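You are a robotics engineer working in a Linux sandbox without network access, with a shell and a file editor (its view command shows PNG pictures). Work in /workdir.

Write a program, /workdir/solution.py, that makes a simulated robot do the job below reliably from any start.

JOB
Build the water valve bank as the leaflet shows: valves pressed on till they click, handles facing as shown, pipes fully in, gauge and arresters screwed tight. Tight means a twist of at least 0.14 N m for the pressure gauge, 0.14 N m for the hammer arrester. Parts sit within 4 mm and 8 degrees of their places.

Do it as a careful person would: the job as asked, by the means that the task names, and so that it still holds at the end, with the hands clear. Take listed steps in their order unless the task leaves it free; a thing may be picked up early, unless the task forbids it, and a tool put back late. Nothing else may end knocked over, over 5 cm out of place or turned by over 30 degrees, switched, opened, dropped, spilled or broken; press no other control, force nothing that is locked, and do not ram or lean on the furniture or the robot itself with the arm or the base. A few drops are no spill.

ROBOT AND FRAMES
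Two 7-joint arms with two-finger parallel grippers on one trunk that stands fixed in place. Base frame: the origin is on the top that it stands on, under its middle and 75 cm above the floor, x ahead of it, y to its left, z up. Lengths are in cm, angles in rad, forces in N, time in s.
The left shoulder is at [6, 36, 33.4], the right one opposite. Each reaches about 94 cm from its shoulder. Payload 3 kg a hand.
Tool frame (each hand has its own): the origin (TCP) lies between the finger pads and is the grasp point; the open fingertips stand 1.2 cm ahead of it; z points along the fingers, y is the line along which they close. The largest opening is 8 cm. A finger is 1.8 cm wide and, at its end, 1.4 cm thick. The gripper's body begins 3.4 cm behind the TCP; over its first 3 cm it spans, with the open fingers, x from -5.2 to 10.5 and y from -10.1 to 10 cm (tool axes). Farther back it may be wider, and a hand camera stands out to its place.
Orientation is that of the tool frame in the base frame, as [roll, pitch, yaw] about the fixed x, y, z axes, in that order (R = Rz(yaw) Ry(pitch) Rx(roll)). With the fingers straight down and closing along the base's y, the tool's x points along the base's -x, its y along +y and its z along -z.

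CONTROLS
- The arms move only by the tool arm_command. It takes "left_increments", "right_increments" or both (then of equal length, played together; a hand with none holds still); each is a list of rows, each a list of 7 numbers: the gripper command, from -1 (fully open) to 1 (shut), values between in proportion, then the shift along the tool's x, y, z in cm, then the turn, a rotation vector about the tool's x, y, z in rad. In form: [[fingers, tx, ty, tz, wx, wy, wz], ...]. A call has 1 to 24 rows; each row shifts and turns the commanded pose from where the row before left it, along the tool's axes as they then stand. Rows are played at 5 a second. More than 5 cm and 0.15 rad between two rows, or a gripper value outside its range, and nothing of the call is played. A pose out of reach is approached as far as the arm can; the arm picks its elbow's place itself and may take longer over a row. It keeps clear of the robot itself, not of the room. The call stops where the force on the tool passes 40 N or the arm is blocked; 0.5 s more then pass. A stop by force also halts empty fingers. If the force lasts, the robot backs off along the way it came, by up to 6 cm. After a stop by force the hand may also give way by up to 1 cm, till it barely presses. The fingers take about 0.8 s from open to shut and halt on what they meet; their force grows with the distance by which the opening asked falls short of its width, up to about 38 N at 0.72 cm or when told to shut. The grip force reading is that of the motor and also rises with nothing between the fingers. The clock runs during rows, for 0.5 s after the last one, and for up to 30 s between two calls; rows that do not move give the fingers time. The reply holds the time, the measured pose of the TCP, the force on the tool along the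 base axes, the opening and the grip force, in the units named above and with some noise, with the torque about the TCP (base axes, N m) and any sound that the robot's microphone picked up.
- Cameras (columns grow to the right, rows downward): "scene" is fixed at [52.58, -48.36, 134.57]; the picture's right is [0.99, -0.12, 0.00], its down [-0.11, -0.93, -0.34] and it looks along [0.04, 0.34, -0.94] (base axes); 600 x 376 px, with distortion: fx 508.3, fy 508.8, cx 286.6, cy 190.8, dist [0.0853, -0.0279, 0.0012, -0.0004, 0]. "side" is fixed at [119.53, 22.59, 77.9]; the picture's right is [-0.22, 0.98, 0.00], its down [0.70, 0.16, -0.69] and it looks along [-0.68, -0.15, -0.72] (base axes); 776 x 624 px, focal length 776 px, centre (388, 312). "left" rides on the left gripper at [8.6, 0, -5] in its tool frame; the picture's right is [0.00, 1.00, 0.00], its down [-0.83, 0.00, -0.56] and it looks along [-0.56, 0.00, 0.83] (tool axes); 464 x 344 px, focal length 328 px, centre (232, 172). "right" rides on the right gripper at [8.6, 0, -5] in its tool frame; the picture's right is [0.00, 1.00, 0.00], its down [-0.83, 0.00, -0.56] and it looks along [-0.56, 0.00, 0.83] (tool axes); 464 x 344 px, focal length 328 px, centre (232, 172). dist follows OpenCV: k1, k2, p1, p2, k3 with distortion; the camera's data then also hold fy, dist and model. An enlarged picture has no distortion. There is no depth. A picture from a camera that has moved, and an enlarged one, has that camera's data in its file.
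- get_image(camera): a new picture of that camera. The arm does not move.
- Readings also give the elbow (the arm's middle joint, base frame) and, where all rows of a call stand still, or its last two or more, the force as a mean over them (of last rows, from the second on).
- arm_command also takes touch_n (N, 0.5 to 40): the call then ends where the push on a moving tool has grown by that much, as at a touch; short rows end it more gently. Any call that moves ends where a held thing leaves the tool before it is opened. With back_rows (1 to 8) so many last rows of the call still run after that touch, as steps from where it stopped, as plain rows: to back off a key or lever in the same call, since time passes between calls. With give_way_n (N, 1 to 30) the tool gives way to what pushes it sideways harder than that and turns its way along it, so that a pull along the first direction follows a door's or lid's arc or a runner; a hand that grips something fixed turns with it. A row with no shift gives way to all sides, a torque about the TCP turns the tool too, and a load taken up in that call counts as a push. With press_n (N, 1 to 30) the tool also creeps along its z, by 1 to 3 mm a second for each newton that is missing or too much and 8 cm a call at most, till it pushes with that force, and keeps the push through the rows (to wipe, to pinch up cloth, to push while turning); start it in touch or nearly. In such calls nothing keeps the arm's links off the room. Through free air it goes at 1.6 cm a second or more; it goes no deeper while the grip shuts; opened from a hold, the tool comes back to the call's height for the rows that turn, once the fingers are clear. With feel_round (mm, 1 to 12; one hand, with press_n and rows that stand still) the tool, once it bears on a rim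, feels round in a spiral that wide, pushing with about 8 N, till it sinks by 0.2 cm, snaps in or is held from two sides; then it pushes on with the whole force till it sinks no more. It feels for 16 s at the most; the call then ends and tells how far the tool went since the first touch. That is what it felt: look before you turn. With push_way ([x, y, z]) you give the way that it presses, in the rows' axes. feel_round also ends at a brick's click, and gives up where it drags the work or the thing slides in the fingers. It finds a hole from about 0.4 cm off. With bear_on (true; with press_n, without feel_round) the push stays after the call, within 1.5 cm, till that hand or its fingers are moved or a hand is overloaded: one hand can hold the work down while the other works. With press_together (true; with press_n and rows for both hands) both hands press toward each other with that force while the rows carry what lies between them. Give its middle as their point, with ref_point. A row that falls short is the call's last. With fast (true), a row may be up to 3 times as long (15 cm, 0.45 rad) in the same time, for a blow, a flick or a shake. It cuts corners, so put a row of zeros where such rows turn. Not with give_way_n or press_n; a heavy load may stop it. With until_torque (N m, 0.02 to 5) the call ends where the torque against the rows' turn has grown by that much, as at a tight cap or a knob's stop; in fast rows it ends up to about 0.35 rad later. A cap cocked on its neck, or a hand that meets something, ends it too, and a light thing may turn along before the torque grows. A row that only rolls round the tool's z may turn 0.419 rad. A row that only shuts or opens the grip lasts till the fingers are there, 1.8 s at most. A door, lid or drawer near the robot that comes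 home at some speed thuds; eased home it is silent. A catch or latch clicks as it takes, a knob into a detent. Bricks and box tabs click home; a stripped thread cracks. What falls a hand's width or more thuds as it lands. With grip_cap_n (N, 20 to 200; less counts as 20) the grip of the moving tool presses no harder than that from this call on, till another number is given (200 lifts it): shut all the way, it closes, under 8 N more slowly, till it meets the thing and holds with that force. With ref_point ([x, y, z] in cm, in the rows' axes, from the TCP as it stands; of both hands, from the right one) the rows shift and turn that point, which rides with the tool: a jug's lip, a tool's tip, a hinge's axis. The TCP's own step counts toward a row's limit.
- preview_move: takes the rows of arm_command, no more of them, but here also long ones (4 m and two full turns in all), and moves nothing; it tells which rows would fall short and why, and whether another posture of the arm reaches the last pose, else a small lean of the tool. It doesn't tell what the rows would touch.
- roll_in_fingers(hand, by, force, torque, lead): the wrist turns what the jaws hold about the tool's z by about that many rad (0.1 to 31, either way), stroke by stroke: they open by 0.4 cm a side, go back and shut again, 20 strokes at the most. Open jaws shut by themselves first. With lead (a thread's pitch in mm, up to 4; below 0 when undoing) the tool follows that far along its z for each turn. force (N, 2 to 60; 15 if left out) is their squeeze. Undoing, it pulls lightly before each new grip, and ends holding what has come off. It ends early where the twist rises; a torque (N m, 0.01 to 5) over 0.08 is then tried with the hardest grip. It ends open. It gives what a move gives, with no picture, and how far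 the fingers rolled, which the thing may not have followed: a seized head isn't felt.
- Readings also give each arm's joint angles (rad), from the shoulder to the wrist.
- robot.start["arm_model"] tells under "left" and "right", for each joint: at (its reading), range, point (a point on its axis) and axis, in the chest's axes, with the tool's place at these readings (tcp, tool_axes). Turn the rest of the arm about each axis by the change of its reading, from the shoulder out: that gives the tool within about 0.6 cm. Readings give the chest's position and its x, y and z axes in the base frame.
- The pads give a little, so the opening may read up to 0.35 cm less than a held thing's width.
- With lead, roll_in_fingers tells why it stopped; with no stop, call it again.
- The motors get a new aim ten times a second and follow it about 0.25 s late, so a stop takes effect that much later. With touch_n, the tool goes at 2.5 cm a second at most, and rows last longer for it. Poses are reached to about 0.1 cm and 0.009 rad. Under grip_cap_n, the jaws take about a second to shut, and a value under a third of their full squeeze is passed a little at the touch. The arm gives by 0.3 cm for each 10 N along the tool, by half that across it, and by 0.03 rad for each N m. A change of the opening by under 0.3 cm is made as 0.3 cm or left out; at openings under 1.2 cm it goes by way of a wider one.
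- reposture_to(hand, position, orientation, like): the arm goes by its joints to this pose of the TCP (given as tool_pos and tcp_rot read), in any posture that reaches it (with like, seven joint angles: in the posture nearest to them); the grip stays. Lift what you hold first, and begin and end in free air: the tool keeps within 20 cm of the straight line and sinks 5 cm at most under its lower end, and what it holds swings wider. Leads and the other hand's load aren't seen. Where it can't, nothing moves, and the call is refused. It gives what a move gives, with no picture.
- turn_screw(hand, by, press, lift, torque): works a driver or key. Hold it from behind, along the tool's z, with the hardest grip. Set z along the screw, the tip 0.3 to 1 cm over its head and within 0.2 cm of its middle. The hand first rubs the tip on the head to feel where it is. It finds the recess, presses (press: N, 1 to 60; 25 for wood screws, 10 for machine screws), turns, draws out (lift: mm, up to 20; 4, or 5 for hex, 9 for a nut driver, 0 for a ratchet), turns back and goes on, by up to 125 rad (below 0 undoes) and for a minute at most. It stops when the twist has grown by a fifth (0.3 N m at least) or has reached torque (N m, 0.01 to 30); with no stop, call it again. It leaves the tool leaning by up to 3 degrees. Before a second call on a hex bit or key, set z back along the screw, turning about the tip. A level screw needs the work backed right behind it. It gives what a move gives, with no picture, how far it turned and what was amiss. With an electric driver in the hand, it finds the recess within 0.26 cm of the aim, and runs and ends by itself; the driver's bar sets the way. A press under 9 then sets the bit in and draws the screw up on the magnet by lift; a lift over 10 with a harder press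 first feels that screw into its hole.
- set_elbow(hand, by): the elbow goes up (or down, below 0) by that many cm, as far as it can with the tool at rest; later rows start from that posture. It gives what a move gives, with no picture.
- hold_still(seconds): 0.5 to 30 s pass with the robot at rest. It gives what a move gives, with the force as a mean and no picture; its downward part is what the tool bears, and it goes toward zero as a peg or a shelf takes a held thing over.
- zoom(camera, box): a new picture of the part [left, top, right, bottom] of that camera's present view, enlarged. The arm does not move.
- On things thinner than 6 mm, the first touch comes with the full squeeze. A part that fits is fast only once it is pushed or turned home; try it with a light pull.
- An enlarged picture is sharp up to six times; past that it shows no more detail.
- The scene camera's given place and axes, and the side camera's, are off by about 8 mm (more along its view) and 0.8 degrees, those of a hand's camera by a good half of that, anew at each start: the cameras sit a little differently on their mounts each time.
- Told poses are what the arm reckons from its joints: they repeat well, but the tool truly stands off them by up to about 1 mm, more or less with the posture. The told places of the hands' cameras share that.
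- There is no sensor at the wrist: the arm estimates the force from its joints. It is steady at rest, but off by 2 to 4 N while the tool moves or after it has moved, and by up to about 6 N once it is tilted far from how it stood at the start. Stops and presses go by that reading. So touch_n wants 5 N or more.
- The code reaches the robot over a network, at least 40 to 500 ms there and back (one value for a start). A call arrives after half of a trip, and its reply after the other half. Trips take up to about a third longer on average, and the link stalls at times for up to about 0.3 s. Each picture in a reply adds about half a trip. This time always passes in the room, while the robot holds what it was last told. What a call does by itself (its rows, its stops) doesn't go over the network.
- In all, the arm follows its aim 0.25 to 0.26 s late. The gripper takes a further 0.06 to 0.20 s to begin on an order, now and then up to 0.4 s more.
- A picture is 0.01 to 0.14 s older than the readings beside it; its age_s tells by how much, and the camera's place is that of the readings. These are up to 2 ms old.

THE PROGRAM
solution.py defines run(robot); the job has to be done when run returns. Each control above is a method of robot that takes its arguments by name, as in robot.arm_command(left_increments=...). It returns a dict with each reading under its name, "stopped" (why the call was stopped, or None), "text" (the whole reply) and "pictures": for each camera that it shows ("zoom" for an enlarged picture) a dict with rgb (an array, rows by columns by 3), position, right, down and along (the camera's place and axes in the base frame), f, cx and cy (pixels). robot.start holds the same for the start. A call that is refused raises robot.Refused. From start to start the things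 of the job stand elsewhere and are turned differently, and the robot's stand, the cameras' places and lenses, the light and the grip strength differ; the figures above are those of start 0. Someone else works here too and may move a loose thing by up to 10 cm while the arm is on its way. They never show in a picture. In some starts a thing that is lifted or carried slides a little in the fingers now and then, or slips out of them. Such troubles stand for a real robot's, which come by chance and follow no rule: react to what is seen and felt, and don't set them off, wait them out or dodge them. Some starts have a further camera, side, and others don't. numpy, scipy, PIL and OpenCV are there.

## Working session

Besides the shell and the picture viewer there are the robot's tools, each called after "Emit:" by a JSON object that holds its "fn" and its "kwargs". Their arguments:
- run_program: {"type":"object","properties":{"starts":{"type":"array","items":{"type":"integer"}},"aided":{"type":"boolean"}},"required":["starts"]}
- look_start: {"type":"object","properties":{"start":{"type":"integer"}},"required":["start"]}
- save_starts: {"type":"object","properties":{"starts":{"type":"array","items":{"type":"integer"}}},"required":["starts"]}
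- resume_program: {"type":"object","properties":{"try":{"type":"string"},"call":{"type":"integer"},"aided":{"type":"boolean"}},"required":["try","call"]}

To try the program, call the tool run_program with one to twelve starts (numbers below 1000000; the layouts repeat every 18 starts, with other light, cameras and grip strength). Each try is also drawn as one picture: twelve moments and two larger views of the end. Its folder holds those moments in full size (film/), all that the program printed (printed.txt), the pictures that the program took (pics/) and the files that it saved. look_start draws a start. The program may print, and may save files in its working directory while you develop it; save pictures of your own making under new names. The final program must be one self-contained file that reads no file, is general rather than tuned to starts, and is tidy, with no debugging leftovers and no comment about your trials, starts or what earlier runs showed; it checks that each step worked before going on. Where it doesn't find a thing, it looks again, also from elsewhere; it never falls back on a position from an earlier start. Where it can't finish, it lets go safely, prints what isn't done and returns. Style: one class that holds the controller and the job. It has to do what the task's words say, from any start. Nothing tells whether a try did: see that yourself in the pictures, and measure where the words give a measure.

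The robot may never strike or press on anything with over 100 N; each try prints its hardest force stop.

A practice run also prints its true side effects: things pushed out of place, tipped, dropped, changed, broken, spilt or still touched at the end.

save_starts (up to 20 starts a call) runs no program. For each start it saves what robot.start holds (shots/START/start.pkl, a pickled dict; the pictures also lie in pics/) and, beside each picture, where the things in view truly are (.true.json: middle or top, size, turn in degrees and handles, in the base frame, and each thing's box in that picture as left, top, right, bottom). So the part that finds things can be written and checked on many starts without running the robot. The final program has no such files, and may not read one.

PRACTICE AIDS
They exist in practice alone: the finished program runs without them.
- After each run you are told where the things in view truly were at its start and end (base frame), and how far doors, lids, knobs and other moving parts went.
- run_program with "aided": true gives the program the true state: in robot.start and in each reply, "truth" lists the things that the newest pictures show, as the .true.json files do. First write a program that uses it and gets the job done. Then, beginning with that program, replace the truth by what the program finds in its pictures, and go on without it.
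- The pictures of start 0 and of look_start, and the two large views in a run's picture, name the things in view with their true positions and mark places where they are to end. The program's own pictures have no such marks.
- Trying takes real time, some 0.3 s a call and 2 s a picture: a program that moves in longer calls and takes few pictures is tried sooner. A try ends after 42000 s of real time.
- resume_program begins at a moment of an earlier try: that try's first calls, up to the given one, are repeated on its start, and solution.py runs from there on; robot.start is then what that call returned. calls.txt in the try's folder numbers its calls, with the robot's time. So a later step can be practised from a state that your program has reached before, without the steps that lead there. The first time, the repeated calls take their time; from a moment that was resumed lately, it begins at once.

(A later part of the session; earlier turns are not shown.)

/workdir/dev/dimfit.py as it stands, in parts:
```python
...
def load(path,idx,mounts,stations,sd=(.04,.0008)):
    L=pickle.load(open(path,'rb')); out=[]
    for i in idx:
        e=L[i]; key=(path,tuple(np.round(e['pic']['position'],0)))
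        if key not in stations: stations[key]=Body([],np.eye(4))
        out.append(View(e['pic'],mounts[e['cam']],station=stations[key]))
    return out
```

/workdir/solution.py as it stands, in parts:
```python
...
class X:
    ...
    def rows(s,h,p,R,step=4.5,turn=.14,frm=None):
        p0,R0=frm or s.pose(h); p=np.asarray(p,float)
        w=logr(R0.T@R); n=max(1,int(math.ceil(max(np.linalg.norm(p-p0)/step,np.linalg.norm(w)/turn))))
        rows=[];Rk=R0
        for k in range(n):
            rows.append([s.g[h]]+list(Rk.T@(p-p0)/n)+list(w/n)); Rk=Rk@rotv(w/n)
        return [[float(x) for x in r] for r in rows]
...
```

View /workdir/tmp/m.png

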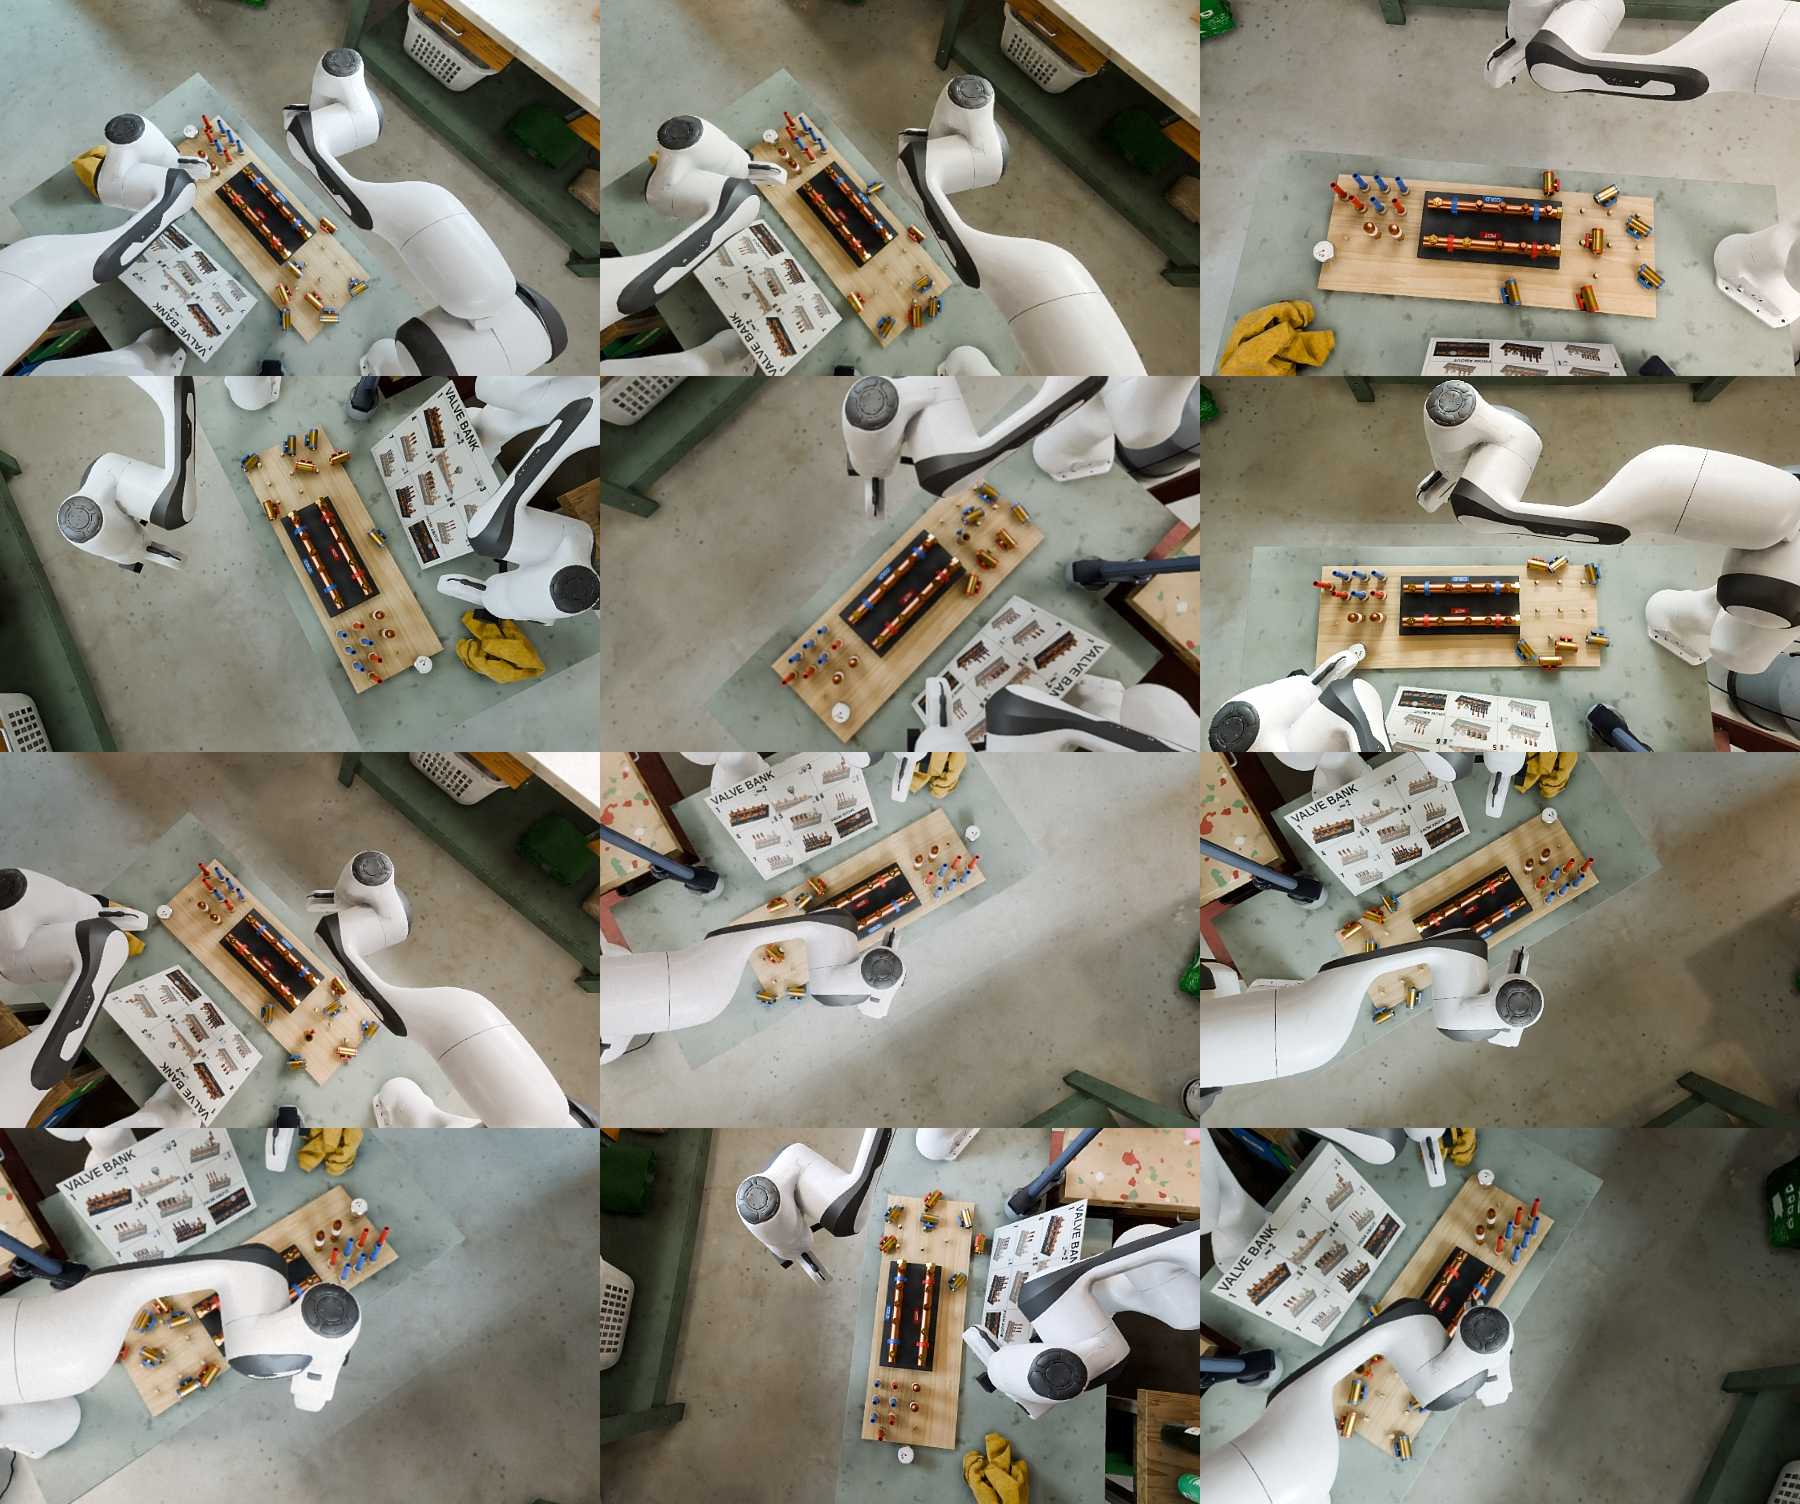

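```bash
cd /workdir && python3 - <<'E'
import pickle,numpy as np
s=pickle.load(open('shots/4/start.pkl','rb'))
print({k:v for k,v in s.items() if k not in('pictures','text','arm_model')})
print(s['arm_model']['left'])
print({k:(v if k!='rgb' else v.shape) for k,v in s['pictures']['scene'].items()})
for i in range(18):
    s=pickle.load(open(f'shots/{i}/start.pkl','rb')); print(i,s['left_tool_pos'],s['left_tcp_rot'][2],s['right_tool_pos'],s['right_tcp_rot'][2])
E
cut -c1-260 runs/010_start4/printed.txt | tail -48
```

```text
{'stopped': None, 'time': 0.0, 'left_tool_pos': [51.27, 39.31, 33.56], 'left_tcp_rot': [3.141, 0.0, -3.141], 'left_force': [0.0, 0.0, -0.1], 'left_wrist_torque': [0.0, 0.0, 0.0], 'left_width': 7.99, 'left_grip_force': 0.1, 'left_joint angles': [-0.087, -0.283, 0.014, 2.37, 0.003, 1.054, -0.077], 'left_elbow': [5.07, 35.78, 66.11], 'right_tool_pos': [54.22, -14.94, 29.19], 'right_tcp_rot': [3.141, 0.0, -3.14], 'right_force': [0.0, 0.1, 0.0], 'right_wrist_torque': [0.0, 0.0, 0.0], 'right_width': 7.99, 'right_grip_force': 0.1, 'right_joint angles': [0.328, -0.019, 0.084, 2.201, 0.002, 0.96, 0.408], 'right_elbow': [12.99, -32.9, 65.19], 'chest position': [0.01, 0.0, 33.39], 'chest axes': [[1.0, 0.0, 0.0], [0.0, 1.0, 0.0], [0.0, 0.0, 1.0]]}
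{'at': [-0.08779, -0.28239, 0.01396, 2.36998, 0.00436, 1.054, -0.07679], 'range': [[-2.86234, 2.86234], [-1.72788, 1.72788], [-2.86234, 2.86234], [0.10472, 3.03687], [-2.86234, 2.86234], [-0.57596, 3.12414], [-3.64774, 2.07694]], 'point': [[6.0, 36.0, 0.0], [6.0, 36.0, 0.0], [-2.77, 35.23, 30.35], [5.13, 35.81, 32.65], [42.49, 38.63, 20.85], [42.49, 38.63, 20.85], [51.26, 39.31, 10.15]], 'axis': [[0.0, 0.0, -1.0], [-0.0877, 0.9961, 0.0], [0.2776, 0.0244, -0.9604], [-0.0742, 0.9972, 0.0039], [-0.8669, -0.0665, 0.4941], [-0.0764, 0.9971, 0.0002], [0.0001, -0.0002, 1.0]], 'slides': [False, False, False, False, False, False, False], 'tcp': [51.26, 39.31, 0.15], 'tool_axes': [[-1.0, 0.0004, 0.0001], [0.0004, 1.0, 0.0002], [-0.0001, 0.0002, -1.0]]}
{'position': array([ 89.66,   4.28, 106.02]), 'right': array([0.2695, 0.963 , 0.    ]), 'down': array([ 0.9134, -0.2557, -0.3166]), 'along': array([-0.3049,  0.0853, -0.9485]), 'f': 370.7, 'cx': 286.6, 'cy': 190.8, 'fy': 371.1, 'dist': array([ 0.0853, -0.0279,  0.0012, -0.0004,  0.    ]), 'model': 'radial', 'age_s': 0.131, 'rgb': (376, 600, 3)}
0 [54.04, 35.78, 31.74] -3.14 [52.33, -13.8, 33.36] 3.141
1 [55.0, 27.97, 27.39] -3.142 [66.93, -10.59, 33.34] -3.142
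2 [52.44, 26.11, 29.8] 3.14 [60.25, -20.34, 35.59] -3.141
3 [32.71, 68.32, 28.79] 3.138 [66.32, -17.19, 34.22] -3.14
4 [51.27, 39.31, 33.56] -3.141 [54.22, -14.94, 29.19] -3.14
5 [56.04, 37.52, 29.12] 3.142 [69.46, -36.02, 29.09] -3.142
6 [47.34, 30.95, 36.08] -3.141 [57.94, -17.59, 34.3] -3.141
7 [57.21, 37.31, 28.16] -3.14 [67.21, -13.1, 34.99] -3.14
8 [56.57, 40.64, 35.63] -3.141 [62.25, -15.44, 28.18] -3.14
9 [55.78, 37.44, 27.44] -3.142 [63.12, -14.61, 26.86] 3.142
10 [52.73, 33.49, 27.85] -3.141 [65.9, -15.51, 29.6] -3.14
11 [54.06, 28.01, 36.54] 3.142 [68.04, -14.82, 34.11] 3.142
12 [49.08, 27.34, 36.85] -3.141 [65.55, -19.21, 33.58] -3.141
13 [55.53, 34.93, 27.03] -3.141 [57.17, -12.84, 27.99] -3.141
14 [50.55, 30.65, 29.83] 3.141 [54.85, -19.66, 26.86] -3.141
15 [54.2, 40.78, 35.88] 3.14 [69.45, -35.94, 24.06] -3.14
16 [54.4, 39.37, 26.08] 3.141 [67.8, -12.92, 32.62] 3.141
17 [51.96, 36.92, 26.72] 3.141 [57.9, -11.83, 28.09] -3.14
right go [45. -5. 22.] err [-0.04  0.02  0.1 ] [ 0.004 -0.005 -0.001] t 24.2 q [0.412, -0.038, 0.147, 2.519, 1.358, 0.665, -2.145] F [-1.1, 1.3, -1.5]
shown t 26.1 [44.93, -4.97, 22.07] [-3.133, 0.787, -1.566] F [-1.3, 1.2, -1.6] T [-0.04, -0.08, -0.02] w 4.1 30.0 [] []
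left go [45.7   4.98 31.81] err [-0.13  0.02 -0.01] [0.004 0.    0.001] t 29.2 q [0.415, -0.227, 0.105, 2.482, 1.105, 0.778, -0.963] F [1.6, -1.0, 0.7]
left grip 0.0 4.0 0.0 None
left go [4.570e+01 3.000e-02 2.686e+01] err [ 0.02 -0.1   0.01] [-0.005  0.003  0.003] t 32.5 q [0.478, -0.052, 0.162, 2.419, 1.262, 0.649, -1.066] F [-2.6, -4.5, -0.4]
left go [45.7  -2.51 24.32] err [-0.02  0.06  0.04] [0.004 0.    0.003] t 35.2 q [0.506, 0.038, 0.192, 2.377, 1.323, 0.583, -1.11] F [1.2, -1.9, -0.9]
left grip 1 2.59 30.0 None
B grip t 38.0 [45.66, -2.45, 24.37] [-2.49, 0.471, 2.607] F [0.4, -3.5, -1.7] T [0.09, 0.21, -0.14] w 2.59 30.0 [] []
right grip -0.5 6.02 0.1 None
A open t 39.2 [44.95, -4.99, 22.01] [-3.133, 0.787, -1.566] F [-1.6, 0.6, -0.1] T [0.01, -0.12, -0.04] w 6.02 0.1 [] []
right go [ 45.   -10.66  27.66] err [-0.03 -0.06 -0.04] [ 0.005  0.004 -0.004] t 40.5 q [0.33, -0.237, 0.07, 2.588, 1.15, 0.819, -2.009] F [-1.8, -0.6, 0.0]
right go [ 40 -40  30] err [0.09 0.02 0.21] [-0.004 -0.002 -0.   ] t 42.7 q [-0.155, -0.618, 0.04, 2.738, 0.023, 1.019, -1.705] F [1.2, -0.8, 0.1]
left go [38.4  -0.92 20.5 ] err [ 0.08 -0.02 -0.06] [-0.001 -0.006 -0.002] t 48.6 q [-0.789, -0.969, 1.539, 2.316, 1.086, 1.19, 2.073] F [-0.1, -3.8, -1.2]
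left go [38.4  -0.92 14.9 ] err [0.01 0.06 0.02] [-0.004  0.005 -0.003] t 49.9 q [-0.862, -0.974, 1.686, 2.33, 1.18, 1.103, 2.033] F [-0.2, -1.3, 1.5]
left go [38.4  -0.92 14.9 ] err [-0.02 -0.02  0.04] [ 0.004 -0.005 -0.004] t 50.9 q [-0.855, -0.981, 1.686, 2.33, 1.178, 1.096, 2.04] F [-0.9, -1.0, 1.3]
  TRUTH [([38.9, -1.3, 12.4], 45.0, 1)]
touch t 55.6 [38.41, -0.94, 13.21] [-3.137, 0.002, -1.188] F [-2.0, -2.6, 0.6] T [0.19, -0.29, 0.08] w 2.59 30.2 ["stopped in row 14 (left hand): the force on the tool changed by as much as was asked; the commanded pose now lies on the row's line, as far along
  TRUTH [([38.9, -1.4, 10.7], 43.0, 2)]
feel t 59.6 [38.46, -1.04, 12.06] [-3.138, 0.003, -1.187] F [-1.4, -3.2, 2.4] T [0.18, -0.15, -0.05] w 2.54 30.0 ['the left tool went since the first touch: [0.05, -0.09, -1.0]', 'heard: snap', 'stopped in row 8 (left hand): it sank and bears again, or is held
  TRUTH [([38.9, -1.5, 9.5], 40.0, 1)]
press t 63.4 [38.5, -1.12, 12.03] [-3.14, 0.002, -1.187] F [-8.1, -0.5, 29.2] T [0.2, 0.13, -0.11] w 2.54 30.1 [] []
  TRUTH [([38.9, -1.5, 9.5], 40.0, 0)]
pull t 65.1 [38.49, -1.11, 12.03] [-3.14, 0.002, -1.187] F [0.9, -1.9, 2.2] T [0.06, 0.07, -0.1] w 2.54 30.1 ["stopped in row 2 (left hand): the force on the tool changed by as much as was asked; the commanded pose now lies on the row's line, as far along as t
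  TRUTH [([38.9, -1.5, 9.5], 40.0, 0)]
left grip 0.0 3.94 0.1 None
left go [38.4  -0.92 28.5 ] err [-0.06  0.02 -0.01] [-0.001 -0.003 -0.   ] t 68.8 q [-0.757, -1.073, 1.333, 2.241, 1.038, 1.433, 2.073] F [-0.5, -1.9, -1.0]
  TRUTH [([38.9, -1.5, 9.5], 40.0, 0)]
left go [69.2 19.2 22.9] err [ 0.    0.12 -0.01] [ 0.     0.009 -0.005] t 72.5 q [-1.895, -0.981, 1.813, 1.688, 0.988, 1.314, 1.279] F [-2.2, -2.7, 1.5]
left grip 0.25 2.94 0.0 None
left go [69.2 19.2 13.9] err [0.03 0.03 0.  ] [ 0.005 -0.004  0.005] t 75.2 q [-1.93, -1.08, 1.93, 1.726, 1.098, 1.176, 1.25] F [-2.1, -1.3, -0.2]
left go [69.2 19.2  9.2] err [ 0.01 -0.07 -0.03] [-0.004 -0.002 -0.003] t 76.5 q [-1.963, -1.134, 2.002, 1.717, 1.159, 1.119, 1.22] F [-0.8, -2.0, 2.8]
left grip 1 1.51 29.8 None
pipe grip t 77.9 [69.2, 19.14, 9.12] [-3.14, -0.004, -1.574] F [0.2, -1.8, 2.3] T [0.16, 0.08, -0.04] w 1.51 29.8 [] []
left go [69.2 19.2 23.9] err [ 0.03 -0.01  0.14] [ 0.     0.004 -0.001] t 79.7 q [-1.887, -0.97, 1.796, 1.681, 0.977, 1.326, 1.288] F [-1.9, -1.7, 0.3]
left go [38.4  -0.92 24.5 ] err [-0.07 -0.06 -0.16] [ 0.003 -0.006  0.002] t 82.9 q [-0.754, -0.986, 1.438, 2.29, 1.033, 1.283, 1.71] F [1.4, -2.2, -0.1]
left go [38.4  -0.92 21.5 ] err [ 0.1  -0.03  0.01] [-0.004  0.009  0.002] t 83.9 q [-0.791, -0.997, 1.506, 2.3, 1.093, 1.251, 1.682] F [-1.1, -1.3, 0.7]
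left go [38.4  -0.92 21.5 ] err [ 0.   -0.06  0.02] [ 0.004 -0.004  0.002] t 85.0 q [-0.78, -1.005, 1.504, 2.306, 1.091, 1.244, 1.688] F [-0.2, -2.6, 0.9]
touch t 88.4 [38.41, -0.97, 20.46] [-3.136, -0.002, -1.569] F [-2.2, -0.6, -1.8] T [0.01, -0.1, -0.21] w 1.51 29.5 ["stopped in row 10 (left hand): the force on the tool changed by as much as was asked; the commanded pose now lies on the row's line, as far alo
  TRUTH [([38.4, -0.9, 17.2], 45.0, 1)]
feel t 107.8 [38.19, -0.81, 18.33] [-3.131, -0.005, -1.59] F [0.6, -4.9, 9.9] T [-0.09, -0.32, -0.15] w 1.49 29.9 ['the left tool went since the first touch: [-0.24, 0.14, -0.12]'] []
  TRUTH [([38.3, -0.8, 15.2], 48.0, 2)]
press t 111.5 [38.29, -0.79, 18.3] [-3.13, -0.002, -1.571] F [-0.4, -4.0, 27.6] T [0.08, -0.29, -0.14] w 1.49 30.0 [] []
  TRUTH [([38.3, -0.8, 15.2], 49.0, 1)]
pull t 113.3 [38.2, -0.79, 18.3] [-3.124, -0.007, -1.571] F [1.4, -3.9, 2.1] T [0.05, -0.19, -0.07] w 1.49 29.9 ["stopped in row 2 (left hand): the force on the tool changed by as much as was asked; the commanded pose now lies on the row's line, as far along a
  TRUTH [([38.3, -0.8, 15.2], 50.0, 2)]
left grip 0.25 3.0 0.1 None
left go [38.4  -0.92 28.5 ] err [-0.08  0.04  0.04] [-0.003 -0.002 -0.   ] t 116.6 q [-0.716, -0.941, 1.349, 2.255, 0.942, 1.33, 1.745] F [-1.7, -3.3, -1.3]
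  TRUTH [([38.3, -0.9, 15.2], 50.0, 1), ([38.9, -1.5, 9.5], 37.0, 1)]
```

```bash
cd /workdir && cat > src/00_head.py <<'E'
"""Builds the water valve bank with two arms, in the order of its leaflet.

Everything is found by matching shape models to the pictures. The hand cameras are calibrated on
the manifold, lying parts are stood up by passing them from hand to hand, and every joint is
checked by feel and by sight before the next one is begun. Lengths are in cm, angles in rad.
"""
import itertools
import math
from collections import namedtuple
from types import SimpleNamespace

import cv2
import numpy as np
from scipy.spatial import ConvexHull
from scipy.spatial.transform import Rotation

E
cat > src/10_geometry.py <<'E'
# ---------------------------------------------------------------- poses

X, Y, Z = np.eye(3)


def unit(v):
    v = np.asarray(v, float)
    return v / max(np.linalg.norm(v), 1e-12)


def rot(vector):
    return cv2.Rodrigues(np.array(vector, float))[0]


def rotvec(matrix):
    return Rotation.from_matrix(matrix[..., :3, :3]).as_rotvec()


def frame(place=(0, 0, 0), axes=None):
    pose = np.eye(4)
    pose[:3, 3] = place
    if axes is not None:
        pose[:3, :3] = axes
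    return pose


def turned(vector):
    return frame(axes=rot(vector))


def raised(pose, height):
    return frame(height * Z) @ pose


def backed(pose, distance):
    return pose @ frame(-distance * Z)


def inverse(pose):
    return frame(-pose[:3, 3] @ pose[:3, :3], pose[:3, :3].T)


def apply(pose, points):
    """The points carried by one pose, or by each of a stack of poses."""
    shift = pose[:3, 3] if pose.ndim == 2 else pose[:, None, :3, 3]
    return np.asarray(points, float) @ np.swapaxes(pose[..., :3, :3], -1, -2) + shift


def nudged(pose, step):
    """The pose after a small shift and turn along its own axes."""
    return pose @ frame(step[:3], rot(step[3:]))


def axes_from(z, x):
    z = unit(z)
    x = unit(x - z * (z @ x))
    return np.column_stack([x, np.cross(z, x), z])


def heading(angle):
    return np.array([math.cos(angle), math.sin(angle), 0.0])


def angle_between(a, b):
    return math.acos(float(np.clip(unit(a) @ unit(b), -1, 1)))


def gap(a, b):
    """Distance and angle between two poses."""
    return np.linalg.norm(a[:3, 3] - b[:3, 3]), np.linalg.norm(rotvec(a[:3, :3].T @ b[:3, :3]))


def between(a, b, share):
    turn = rotvec(a[:3, :3].T @ b[:3, :3])
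    return frame(a[:3, 3] + share * (b[:3, 3] - a[:3, 3]), a[:3, :3] @ rot(share * turn))


def around(count):
    return np.arange(count) * 2 * math.pi / count


# ---------------------------------------------------------------- shapes, made of convex solids

NOTHING, BLUE, RED, DARK, WHITE, BRASS, COPPER, WOOD, PLAIN = range(9)
Solid = namedtuple("Solid", "tone corners normals offsets middle radius")
Skin = namedtuple("Skin", "points normals tones")


def body(shape, pose=None, **more):
    return SimpleNamespace(shape=shape, pose=np.eye(4) if pose is None else pose, **more)


def without(things, *left_out):
    return [thing for thing in things if not any(thing is other for other in left_out)]


def solid(tone, points):
    hull = ConvexHull(points)
    planes = np.unique(hull.equations.round(5), axis=0)
    corners = np.asarray(points, float)[hull.vertices]
    middle = (corners.min(0) + corners.max(0)) / 2
    return Solid(tone, corners, planes[:, :3], -planes[:, 3], middle,
                 np.linalg.norm(corners - middle, axis=1).max())


def moved(shape, pose):
    return [solid(piece.tone, apply(pose, piece.corners)) for piece in shape]


def block(tone, xs, ys, zs, bevel=0.0):
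    low, high = np.array([xs, ys, zs], float).T
    signs = np.array(list(itertools.product((-1, 1), repeat=3)))
    insets = bevel * np.array([[0, 1, 1], [1, 0, 1], [1, 1, 0], [.3, .3, 1], [.3, 1, .3], [1, .3, .3]])
    return solid(tone, np.vstack([(low + high) / 2 + signs * ((high - low) / 2 - i) for i in insets]))


def loft(*levels):
    """A plain solid through rectangles, each given as (z, xs, ys)."""
    return solid(PLAIN, [(x, y, z) for z, xs, ys in levels for x in xs for y in ys])


def lathe(tone, profile, at=(0, 0, 0), axis=Z, sides=24, phase=0.0):
    """A convex solid of revolution; the profile lists (height, radius)."""
    angles = phase + around(sides)
    grow = 1.0 if sides == 6 else 2 / (1 + math.cos(math.pi / sides))
    points = np.vstack([np.column_stack([r * grow * np.cos(angles), r * grow * np.sin(angles),
                                         np.full(sides, h)]) for h, r in profile])
    return solid(tone, apply(frame(at, axes_from(axis, Y if abs(axis[0]) > 0.9 else X)), points))


def rod(tone, low, high, radius, **where):
    return lathe(tone, [(low, radius), (high, radius)], **where)


def capsule(radius, *centres):
    ways = [unit(way) for way in itertools.product((-1, 0, 1), repeat=3) if any(way)]
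    return solid(PLAIN, [centre + radius * way for centre in centres for way in ways])


def corners_of(shape):
    return np.vstack([piece.corners for piece in shape])


def outside(piece, points):
    """How far at least each point is from the solid; negative inside it."""
    return (points @ piece.normals.T - piece.offsets).max(-1)


def skin(shape, spacing):
    """Evenly spread points on the outer surface of a shape."""
    found = []
    for piece in shape:
        hull = ConvexHull(piece.corners)
        points, normals = [], []
        for triangle, plane in zip(piece.corners[hull.simplices], hull.equations):
            count = math.ceil(np.linalg.norm(triangle - np.roll(triangle, 1, 0), axis=1).max() / spacing)
            i, j = np.triu_indices(count + 1)
            points.append(np.column_stack([i, j - i, count - j]) @ triangle / count)
            normals.append(np.tile(plane[:3], (len(i), 1)))
        points, normals = np.vstack(points), np.vstack(normals)
        keep = np.unique(np.round(points / spacing + normals), axis=0, return_index=True)[1]
        for other in without(shape, piece):
            keep = keep[outside(other, points[keep] + 0.01 * normals[keep]) > 0]
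        found.append((points[keep], normals[keep], np.full(len(keep), piece.tone)))
    return Skin(*map(np.concatenate, zip(*found)))


def clearance(points, bodies, enough):
    """The least distance from the points to the bodies, as far as it is under `enough`."""
    least = enough
    for thing in bodies:
        local, corners = apply(inverse(thing.pose), points), corners_of(thing.shape)
        local = local[((local > corners.min(0) - least) & (local < corners.max(0) + least)).all(1)]
        for piece in thing.shape if len(local) else ():
            near = local[((local - piece.middle) ** 2).sum(1) < (piece.radius + max(least, 0)) ** 2]
            if len(near):
                least = min(least, outside(piece, near).min())
    return least


E
cat > src/40_arm.py <<'E'
# ---------------------------------------------------------------- the robot's own shape and joints

HANDS = ("left", "right")
OTHER = dict(zip(HANDS, HANDS[::-1]))
FINGER = [loft((1.2, (-.9, .9), (0, 1.3)), (-1.0, (-.95, .95), (0, 1.45))),
          loft((-1.0, (-.95, .95), (0, 1.45)), (-2.5, (-1.05, 1.05), (0, 2.6)), (-3.6, (-1.05, 1.05), (0, 2.6)))]
PALM = [loft((-3.5, (-2, 2), (-10.1, 10.1)), (-8, (-3.2, 3.2), (-10.4, 10.4)), (-11, (-3.2, 3.2), (-10.4, 10.4))),
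        block(PLAIN, (-5.2, -2), (-1.7, 1.7), (-8.7, -5))]
CAMERA_HOUSING = [loft((-4.6, (7.6, 10.5), (-1.6, 1.6)), (-9, (7, 11.4), (-2, 2))),
                  block(PLAIN, (2, 10), (-2, 2), (-11, -7.5))]
FINGER_POINTS = skin(FINGER, 0.5).points
PALM_POINTS = skin(PALM + CAMERA_HOUSING, 1.3).points
CAMERA = frame((8.6, 0, -5), axes_from((-0.56, 0, 0.83), Y))
MAST = rod(PLAIN, 0, 90, 6.5, at=(-1, -2.5, 0))


def finger_poses(width):
    return frame(width / 2 * Y), turned(math.pi * Z) @ frame(width / 2 * Y)


def hand_bodies(tool, width, housing=True):
    return ([body(FINGER, tool @ pose) for pose in finger_poses(width)]
            + [body(PALM + CAMERA_HOUSING if housing else PALM, tool)])


def finger_points(width):
    return np.vstack([apply(pose, FINGER_POINTS) for pose in finger_poses(width)])


def arm_chain(model, chest):
    """Joint lines, tool pose and link shapes, all as they stand at the model's readings."""
    points, axes = apply(chest, model["point"]), np.array([unit(a) for a in model["axis"]]) @ chest[:3, :3].T
    across, _, along = np.array(model["tool_axes"])
    tool = chest @ frame(model["tcp"], axes_from(along, across))
    shoulder, upper, elbow, wrist = points[1:5]
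    back, side = unit(axes[4] * (axes[4] @ (elbow - wrist))), axes[5]
    links = {1: [capsule(7, 0.3 * shoulder + 0.7 * upper, upper)],
             2: [capsule(6.5, elbow - 6 * axes[3], elbow + 6 * axes[3])],
             4: [capsule(6.5, wrist + 36 * back, wrist + 20 * back),
                 capsule(5, wrist + 18 * back + 4 * side, wrist + 8 * side)],
             5: [capsule(5.5, wrist, *apply(tool, [-24 * Z, -15 * Z]))]}
    cross = np.array([np.cross(axis, -np.eye(3)) for axis in axes])
    low, high = np.array(model["range"]).T
    return SimpleNamespace(at=np.array(model["at"]), low=low, high=high, points=points, axes=axes, cross=cross,
                           tool=tool, links=links, skins={k: skin(shape, 3.0).points for k, shape in links.items()},
                           pedestal=rod(PLAIN, 0, shoulder[2] + 5, 9, at=shoulder * (1, 1, 0)))


def link_motions(arm, postures):
    """How each link has moved from where it stood at the model's readings, for a stack of postures."""
    angles = (np.atleast_2d(postures) - arm.at)[..., None, None]
    turns = np.eye(3) + np.sin(angles) * arm.cross + (1 - np.cos(angles)) * (arm.cross @ arm.cross)
    motions = np.tile(np.eye(4), turns.shape[:2] + (1, 1))
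    motions[..., :3, :3] = turns
    motions[..., :3, 3] = arm.points - np.einsum("nkij,kj->nki", turns, arm.points)
    for k in range(1, 7):
        motions[:, k] = motions[:, k - 1] @ motions[:, k]
    return motions


def tool_poses(arm, postures):
    return link_motions(arm, postures)[:, -1] @ arm.tool


def strain(arm, postures):
    """Per joint: grows near the ends of the ranges and as the elbow or the wrist swing aside."""
    share = (2 * postures - arm.low - arm.high) / (arm.high - arm.low)
    return 2 * share ** 10 + np.array([0, 0, 0.25, 0, 0.05, 0, 0]) * postures ** 2


def reaching(arm, goal, seeds, ease=0.0):
    """The postures, found from the seeds, that put the tool at the goal; `ease` relaxes them."""
    postures = np.array(seeds, float, ndmin=2)
    low, high = arm.low + 0.06, arm.high - 0.06
    for step in range(45 if ease else 12):
        motions = link_motions(arm, postures)
        tool, turns = motions[:, -1] @ arm.tool, motions[..., :3, :3]
        axes = np.einsum("nkij,kj->nki", turns, arm.axes)
        levers = tool[:, None, :3, 3] - motions[..., :3, 3] - np.einsum("nkij,kj->nki", turns, arm.points)
        effect = np.concatenate([np.cross(axes, levers) / 40, axes], 2)
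        miss = np.hstack([(goal[:3, 3] - tool[:, :3, 3]) / 40,
                          rotvec(goal[:3, :3] @ tool[:, :3, :3].transpose(0, 2, 1))])
        wish = (strain(arm, postures - 0.01) - strain(arm, postures + 0.01)) / 0.02
        wish = np.clip(wish * ease * (step < 35), -0.15, 0.15)
        rest = miss - np.einsum("nk,nkc->nc", wish, effect)
        normal = effect.transpose(0, 2, 1) @ effect + 1e-4 * np.eye(6)
        change = wish + (effect @ np.linalg.solve(normal, rest[..., None]))[..., 0]
        change *= 0.5 / np.maximum(np.abs(change).max(1, keepdims=True), 0.5)
        postures = np.clip(postures + change, low, high)
    return postures[np.abs(miss).max(1) < 2e-3]


def rows_between(start, end, fingers, stride):
    distance, angle = gap(start, end)
    count = max(1, math.ceil(max(distance / stride, angle / 0.13)))
    poses = [between(start, end, k / count) for k in range(count + 1)]
    steps = [inverse(a) @ b for a, b in zip(poses, poses[1:])]
    return [[fingers, *step[:3, 3].tolist(), *rotvec(step).tolist()] for step in steps]


E
python3 - <<'E'
import time,pickle
t=time.time()
for f in ['00_head','10_geometry','40_arm']: exec(open(f'/workdir/src/{f}.py').read())
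print(time.time()-t,len(FINGER_POINTS),len(PALM_POINTS))
s=pickle.load(open('shots/4/start.pkl','rb'))
chest=frame(s['chest position'],np.array(s['chest axes']).T)
arm=arm_chain(s['arm_model']['left'],chest)
print({k:len(v) for k,v in arm.skins.items()})
print(tool_poses(arm,[-0.855, -0.981, 1.686, 2.33, 1.178, 1.096, 2.04]).round(2))
rng=np.random.default_rng(0)
for g in [frame((38.4,-.9,15),axes_from(-Z,heading(5.5))),frame((81.5,27.7,9.2),axes_from(-Z,heading(4.5))),frame((87.6,29.8,4),axes_from(-Z,heading(4.5))),frame((22,-20,2.4),axes_from(-Z,heading(0)))]:
    t=time.time()
    P=reaching(arm,g,arm.at+rng.normal(size=(24,7))*[.8,.3,.4,.4,.8,.5,1.6],.6)
    c=strain(arm,P).sum(1); o=np.argsort(c); print(time.time()-t,len(P)); print(np.c_[P,c][o][::max(1,len(o)//4)].round(2))
E
```

```text
0.4725227355957031 282 674
{1: 217, 2: 205, 4: 388, 5: 219}
[[[ 3.700e-01 -9.300e-01  1.000e-02  3.838e+01]
  [-9.300e-01 -3.700e-01  0.000e+00 -9.400e-01]
  [-0.000e+00 -1.000e-02 -1.000e+00  1.495e+01]
  [ 0.000e+00  0.000e+00  0.000e+00  1.000e+00]]]
0.01504659652709961 8
[[ 0.75  0.14  0.1   2.43 -0.03  0.57 -3.06  0.21]
 [ 0.75  0.14  0.09  2.43 -0.02  0.57 -3.06  0.21]
 [ 0.76  0.14  0.09  2.43 -0.02  0.57 -3.06  0.21]
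 [ 0.76  0.14  0.09  2.43 -0.02  0.57 -3.06  0.21]]
0.014067888259887695 19
[[ 0.23  0.98 -0.18  1.2   0.18  0.98  1.39  0.14]
 [ 0.23  0.98 -0.18  1.2   0.17  0.98  1.39  0.14]
 [ 0.23  0.98 -0.17  1.2   0.17  0.98  1.39  0.14]
 [ 0.22  0.98 -0.17  1.2   0.17  0.98  1.39  0.14]
 [ 0.22  0.98 -0.17  1.2   0.17  0.98  1.39  0.14]]
0.014364957809448242 0
[]
0.014732122421264648 13
[[ 1.28  0.63  0.01  2.06 -0.01  0.45 -1.84  0.  ]
 [ 1.27  0.63  0.02  2.06 -0.02  0.45 -1.83  0.  ]
 [ 1.25  0.63  0.04  2.06 -0.05  0.45 -1.82  0.  ]
 [-0.92 -1.    2.2   1.97  1.15  0.84 -2.54  1.45]
 [-2.48 -0.77 -2.54  2.01 -0.77  0.6  -1.34  2.72]]
```

```bash
cd /workdir && cat > src/20_models.py <<'E'
# ---------------------------------------------------------------- the kit
# The manifold's frame: x along the bars toward the end studs, y from COLD to HOT, z up from the table.

SEAT_HEIGHT = 6.5
BARS = {BLUE: -4.7, RED: 4.7}
PORTS = {BLUE: (-13.5, -8.0, -2.5, 3.0), RED: (-13.5, -8.0, -2.5)}
GAUGE_STUD, END_STUD = 5.25, 13.25


def manifold_shape():
    shape = [block(DARK, (-17.25, 17.25), (-8.5, 8.5), (0.9, 2.1), 0.2)]
    for tone, y in BARS.items():
        bar = dict(at=(0, y, 4.25), axis=X)
        shape += [rod(COPPER, -15.8, 15.8, 1.4, **bar), rod(BRASS, -17.0, -15.8, 1.75, sides=6, **bar),
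                  block(tone, (-2.5, 2.5), (y - 3.65, y - 2.2), (2.0, 2.12))]
        for x in (-10.75, 9.25):
            shape += [block(tone, (x - 0.7, x + 0.7), (y - 1.9, y + 1.9), (1.8, 4.5), 0.15),
                      rod(tone, x - 0.65, x + 0.65, 1.55, **bar)]
        for x in PORTS[tone]:
            shape += [rod(COPPER, 4.25, SEAT_HEIGHT, 1.15, at=(x, y, 0)),
                      lathe(COPPER, [(SEAT_HEIGHT, 0.75), (8.35, 0.75), (8.7, 0.6)], at=(x, y, 0))]
        for x in (END_STUD, GAUGE_STUD) if tone == RED else (END_STUD,):
            shape += [rod(BRASS, 5.1, SEAT_HEIGHT, 1.25, at=(x, y, 0), sides=6, phase=math.pi / 6),
                      rod(BRASS, SEAT_HEIGHT, 7.75, 0.52, at=(x, y, 0))]
    return shape


def board_shape():
    pegs = [*itertools.product((-22.5, -29.25, -36.05), (-6.72, 1.32)), (-26.2, 9.05),
            (35.1, 4.8), (22.3, 3.45), (27.9, 3.45)]
    collars = [*itertools.product((22.5, 27.5, 32.5), (-8.25, -2.87)), (37.2, -5.6)]
    return ([block(WOOD, (-40, 40), (-11.5, 17.4), (0, 0.9))]
            + [rod(WOOD, 0.9, 2.55, 0.68, at=(x, y, 0), sides=12) for x, y in pegs]
            + [rod(WOOD, 0.9, 2.9, 1.4, at=(x, y, 0), sides=12) for x, y in collars])


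def valve_shape(tone):
    return [rod(BRASS, 0, 6, 1.38), rod(tone, 0.18, 0.69, 1.41), rod(tone, 5.31, 5.82, 1.41),
            rod(BRASS, 1.2, 2.0, 0.48, at=3 * Z, axis=X, sides=12),
            block(tone, (1.94, 2.8), (-0.53, 0.53), (1.22, 4.78), 0.22)]


MANIFOLD, BOARD = manifold_shape(), board_shape()
TABLE = [block(PLAIN, (-60, 140), (-110, 110), (-5, 0))]
LEAN = turned(-math.pi / 6 * X)
SHEET = moved([block(WHITE, (-21.3, 21.3), (0, 0.3), (0, 32))], LEAN)
LEAFLET = [loft((0, (-21.5, 21.5), (0, 17)), (26, (-21.5, 21.5), (14.8, 17)), (28, (-20, 20), (16, 16.5)))]
GAUGE_SHAPE = [rod(BRASS, 0, 1.6, 1.25, sides=6), rod(BRASS, 1.6, 2.5, 0.7), rod(PLAIN, 2.5, 4.75, 2.5, sides=32),
               rod(WHITE, 4.7, 4.8, 2.3, sides=32)]
ARRESTER_SHAPE = [rod(BRASS, 0, 1.32, 1.22, sides=6),
                  lathe(COPPER, [(1.32, 0.8), (2.46, 1.2), (8.8, 1.2), (9.5, 0.8), (9.65, 0.4)]),
                  rod(WHITE, 4.49, 7.02, 1.22)]


E
cat > src/50_control.py <<'E'
# ---------------------------------------------------------------- the controller and the job

SEED_SPREAD = np.random.default_rng(0).normal(size=(32, 7)) * (1.0, 0.3, 0.4, 0.4, 0.8, 0.5, 1.6)
PARKING = {hand: frame((36, side * 66, 40), axes_from(-Z, heading(-side * 2.2))) for hand, side in zip(HANDS, (1, -1))}


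class ValveBankJob:
    """Steps that fail raise RuntimeError; `mount` catches it, makes things safe and tries again."""

    def __init__(self, robot):
        self.robot = robot
        self.reading = dict(robot.start)
        chest = frame(robot.start["chest position"], np.array(robot.start["chest axes"]).T)
        self.arms = {hand: arm_chain(robot.start["arm_model"][hand], chest) for hand in HANDS}
        self.fingers = {hand: -1.0 for hand in HANDS}
        self.held = {}
        self.mounts = {camera: body([]) for camera in robot.start["pictures"]}
        self.fixed_cameras = {name: picture for name, picture in robot.start["pictures"].items() if name not in HANDS}
        self.fixtures = [body(TABLE + [MAST] + [arm.pedestal for arm in self.arms.values()])]
        self.bank = self.board = self.sheet = None
        self.loose, self.mounted = [], []

    # ------------------------------------------------------------ readings and moves

    def call(self, control, **arguments):
        try:
            reply = getattr(self.robot, control)(**arguments)
        except self.robot.Refused as refusal:
            raise RuntimeError(f"{control} was refused ({refusal})") from None
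        self.reading.update(reply)
        for hand, hold in self.held.items():
            hold.part.pose = self.tool(hand) @ hold.grip
        return reply

    def tool(self, hand):
        axes = Rotation.from_euler("xyz", self.reading[hand + "_tcp_rot"]).as_matrix()
        return frame(self.reading[hand + "_tool_pos"], axes)

    def joints(self, hand):
        return np.array(self.reading[hand + "_joint angles"])

    def width(self, hand):
        return self.reading[hand + "_width"]

    def play(self, hand, rows, **options):
        for first in range(0, len(rows), 24):
            reply = self.call("arm_command", **{hand + "_increments": rows[first:first + 24]}, **options)
            if reply["stopped"]:
                break
        return reply

    def stay(self, hand, count, **options):
        return self.play(hand, [[self.fingers[hand]] + [0.0] * 6] * count, **options)

    def open_to(self, hand, width):
        self.fingers[hand] = 1 - width / 4
        self.stay(hand, 1)

    def slide(self, hand, goal, stride=3.0, **options):
        """A straight move that may end early; returns why it did."""
        return self.play(hand, rows_between(self.tool(hand), goal, self.fingers[hand], stride), **options)["stopped"]

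    def move(self, hand, goal, stride=3.0, **options):
        """A straight move that has to arrive."""
        stopped = self.slide(hand, goal, stride, **options)
        distance, angle = gap(self.tool(hand), goal)
        if distance > 0.6 or angle > 0.05:
            raise RuntimeError(f"the {hand} hand did not arrive ({stopped or 'out of reach'})")

    # ------------------------------------------------------------ planning clear of things

    def arm_bodies(self, hand, posture, width):
        arm = self.arms[hand]
        motions = link_motions(arm, posture)[0]
        return [body(shape, motions[k]) for k, shape in arm.links.items()] + hand_bodies(motions[-1] @ arm.tool, width)

    def things(self, *left_out):
        return without(self.fixtures + self.loose + self.mounted, *left_out)

    def obstacles(self, hand):
        other = OTHER[hand]
        load = [self.held[other].part] if other in self.held else []
        return self.things() + self.arm_bodies(other, self.joints(other), self.width(other)) + load

    def link_points(self, hand, postures):
        arm = self.arms[hand]
        motions = link_motions(arm, postures)
        return np.vstack([apply(motions[:, k], points).reshape(-1, 3) for k, points in arm.skins.items()])

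    def posture_for(self, hand, poses, obstacles):
        """The easiest posture at the first pose from which straight moves lead through the others.

        Returns it with its cost, or None.
        """
        arm = self.arms[hand]
        found = reaching(arm, poses[-1], np.vstack([self.joints(hand), (arm.low + arm.high) / 2 + SEED_SPREAD]), 0.6)
        costs = strain(arm, found).sum(1) + 0.03 * np.abs(found - self.joints(hand)).max(1)
        for k in sorted(np.unique(costs.round(1), return_index=True)[1], key=costs.__getitem__):
            chain = [found[k:k + 1]]
            for pose in poses[-2::-1]:
                chain.append(reaching(arm, pose, chain[-1]) if len(chain[-1]) else chain[-1])
            if costs[k] < 2 and len(chain[-1]) and clearance(self.link_points(hand, np.vstack(chain)), obstacles, 2) > 1:
                return chain[-1][0], strain(arm, np.vstack(chain)).sum(1).max()
        return None

    def route(self, hand, end):
        """Postures from the present one to `end`, with free joint moves between them."""
        arm, start, obstacles = self.arms[hand], self.joints(hand), self.obstacles(hand)
        carried = [PALM_POINTS, finger_points(self.width(hand))[::3]]
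        if hand in self.held:
            carried.append(apply(self.held[hand].grip, self.held[hand].part.kind.skin.points[::3]))
        carried, known = np.vstack(carried), {}

        def room(a, b):
            key = (a.tobytes(), b.tobytes())
            if key not in known:
                steps = np.linspace(a, b, 1 + math.ceil(np.abs(b - a) @ (20, 20, 12, 14, 6, 6, 4)))
                points = np.vstack([self.link_points(hand, steps), *apply(tool_poses(arm, steps), carried)])
                known[key] = clearance(points, obstacles, 2.5)
            return known[key]

        def lifted(posture):
            pose = tool_poses(arm, posture)[0]
            inward = unit((arm.points[0] - pose[:3, 3]) * (1, 1, 0)) * (np.linalg.norm(pose[:2, 3] - arm.points[0, :2]) > 65)
            return [[]] + [list(reaching(arm, frame(h * (Z + 0.3 * inward)) @ pose, posture)) for h in (7, 15, 25)]

        ways = [(a, b) for a in lifted(start) for b in lifted(end)]
        middles = (start + end) / 2 + 0.4 * SEED_SPREAD - (0, 0.3, 0, 0, 0, 0, 0)
        routes = [[start, *a, *b, end] for a, b in ways]
        routes.sort(key=lambda way: len(way) + np.abs(np.diff(way, axis=0)).max(1).sum())
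        routes += [[start, *a, middle, *b, end] for middle in np.clip(middles, arm.low + 0.1, arm.high - 0.1)
                   for a, b in (ways[5], ways[10])]
        needed = min(room(start, start), room(end, end)) - 0.4
        for way in routes:
            if all(room(a, b) > needed for a, b in zip(way, way[1:])):
                return way
        raise RuntimeError(f"no free way for the {hand} arm")

    def swing(self, hand, start, end, pose=None):
        """A move by the joints, split where it would curve too far from the straight line."""
        poses = tool_poses(self.arms[hand], np.linspace(start, end, 9))
        path = poses[:, :3, 3]
        curve = np.linalg.norm(path - np.linspace(path[0], path[-1], 9), axis=1).max()
        if curve > 14 or path[:, 2].min() < min(path[0, 2], path[-1, 2]) - 3:
            self.swing(hand, start, (start + end) / 2)
            self.swing(hand, (start + end) / 2, end, pose)
            return
        pose = poses[-1] if pose is None else pose
        reply = self.call("reposture_to", hand=hand, position=pose[:3, 3].tolist(), like=end.tolist(),
                          orientation=Rotation.from_matrix(pose[:3, :3]).as_euler("xyz").tolist())
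        if reply["stopped"] or gap(self.tool(hand), pose)[0] > 1.5:
            raise RuntimeError(f"the {hand} arm was stopped on its way ({reply['stopped']})")

    def travel(self, hand, *poses):
        """Goes through free air to the first pose, in a posture that also suits the others."""
        plan = self.posture_for(hand, poses, self.obstacles(hand))
        if plan is None:
            raise RuntimeError(f"the {hand} arm cannot reach there")
        way = self.route(hand, plan[0])
        for start, end in zip(way, way[1:]):
            self.swing(hand, start, end, poses[0] if end is way[-1] else None)

    def park(self, hand):
        if gap(self.tool(hand), PARKING[hand])[0] > 2:
            self.travel(hand, PARKING[hand])

E
cat > dev/log.py <<'E'

# ======== dev only
import pickle, time
class Spy:
    def __init__(s,r): s.r=r; s.start=r.start; s.Refused=r.Refused; s.log=[]; s.tag=''; s.st=dict(r.start); s.truth=r.start.get('truth'); s.quiet=False
    def __getattr__(s,name):
        def f(**kw):
            rep=getattr(s.r,name)(**kw); s.st.update({k:v for k,v in rep.items() if k!='pictures'})
            if name in('zoom','get_image'):
                s.truth=rep.get('truth')
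                s.log.append(dict(cam=kw['camera'],tag=s.tag,pic=list(rep['pictures'].values())[0],truth=rep.get('truth'),st={k:v for k,v in s.st.items() if k.startswith(('left_','right_','time'))}))
            elif name=='reposture_to':
                h=kw['hand']; d=np.abs(np.array(rep[h+'_joint angles'])-kw['like']).max()
                if d>.08 or not s.quiet: print('   rep',h,rep['time'],np.round(kw['position'],1),'err',np.round(np.array(rep[h+'_tool_pos'])-kw['position'],2),'dq',round(d,2),np.round(rep[h+'_joint angles'],1),rep['stopped'])
            return rep
        return f
    def save(s): pickle.dump(s.log,open('log.pkl','wb'))
MTRUE=turned(math.pi/4*Z)@frame((40,-32.5,0))
E
cat > dev/g1.py <<'E'
def looking_at(target,distance,yaw,lean=0.):
    axes=axes_from(-Z,heading(yaw))@rot(lean*Y)
    cam=frame(axes=axes)@CAMERA
    return frame(target-distance*cam[:3,2]-cam[:3,3],axes)
def run(robot):
    spy=Spy(robot); j=ValveBankJob(spy)
    try:
        j.fixtures+=[body(MANIFOLD,MTRUE),body(BOARD,MTRUE),body([loft((0,(-27,27),(0,22)),(28,(-27,27),(15,22)))],MTRUE@frame((-1.5,21.5,0)))]
        for h in HANDS[::-1]: j.park(h)
        for cam,p in j.fixed_cameras.items():
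            H,W=p['rgb'].shape[:2]; spy.tag='whole'; j.call('zoom',camera=cam,box=[0,0,W,H])
            if cam=='scene': truth=spy.truth
            for c in ((-27,3,2),(0,3,2),(29,3,4)):
                d=apply(MTRUE,c)-p['position']; z=d@p['along']; u=p['cx']+p['f']*(d@p['right'])/z; v=p['cy']+p['f']*(d@p['down'])/z
                h=min(23*p['f']/z,H/2); w=h*W/H; u=min(max(u,w),W-w); v=min(max(v,h),H-h); spy.tag='tile'
                if cam=='scene' or c[0]<0: j.call('zoom',camera=cam,box=[float(a) for a in(u-w,v-h,u+w,v+h)])
        j.fixtures.append(body([block(PLAIN,(20,39),(-10,6),(0,11))],MTRUE))
        for t in truth:
            if 'valve' in t['name'] or 'gauge' in t['name']: j.loose.append(body([rod(PLAIN,0,t['foot_top_z'][1],3)],frame([*t['centre'][:2],0])))
        for h in HANDS:
            yaws={'left':(5.5,3.9,2.4,4.7),'right':(5.5,3.9,2.4,.8)}[h]
            for yaw,lean,x in zip(yaws,(0,.35,0,-.25),(-3,0,3,-4)):
                try:
                    j.travel(h,looking_at(apply(MTRUE,(x,0,4)),27,yaw,lean)); spy.tag='cal'; j.call('get_image',camera=h)
                except RuntimeError as e: print(e)
            names=('gauge','pipe','arrester') if h=='left' else ()
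            ts=[next(t for t in truth if n in t['name']) for n in names]+[t for t in truth if 'valve' in t['name'] and (np.hypot(t['centre'][0]-6,t['centre'][1]+36)<40)==(h=='left')][:3]
            for t in ts:
                top=t['foot_top_z'][1]-1.4; opts=[]
                for yaw in around(8):
                    g=frame([*t['centre'][:2],top],axes_from(-Z,heading(yaw))); ps=[backed(g,16),backed(g,7)]
                    pl=j.posture_for(h,ps,j.obstacles(h))
                    if pl and clearance(apply(ps[1],PALM_POINTS),j.things(),3)>2: opts.append((pl[1]+np.random.rand()*.2,ps))
                if not opts: print('no look',t); continue
                ps=min(opts,key=lambda o:o[0])[1]
                try:
                    j.travel(h,*ps); spy.tag='far '+t['name']; j.call('get_image',camera=h)
                    j.move(h,ps[1]); spy.tag='near '+t['name']; j.call('get_image',camera=h); j.move(h,ps[0])
                except RuntimeError as e: print(e)
            j.park(h)
    finally: spy.save()
E
cat src/00* src/10* src/20* src/40* src/50* dev/log.py dev/g1.py > solution.py && python3 -c "
exec(open('solution.py').read())
s=pickle.load(open('shots/4/start.pkl','rb'))
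j=ValveBankJob(SimpleNamespace(start=s))
for h in HANDS:
    t=time.time(); p=j.posture_for(h,[PARKING[h]],j.obstacles(h)); print(p,len(j.route(h,p[0])),time.time()-t)
"
```

```text
(array([-7.80774211e-01, -4.19956131e-01, -4.26646378e-03,  2.32781548e+00,
       -1.71969629e-03,  1.23366474e+00,  1.57620443e-01]), np.float64(0.002735741336500877)) 2 0.08609914779663086
(array([-0.77504121, -0.41980689, -0.00903106,  2.32762859, -0.00389963,
        1.23369878,  0.15963529]), np.float64(0.0027458681217107815)) 2 0.10799217224121094
```

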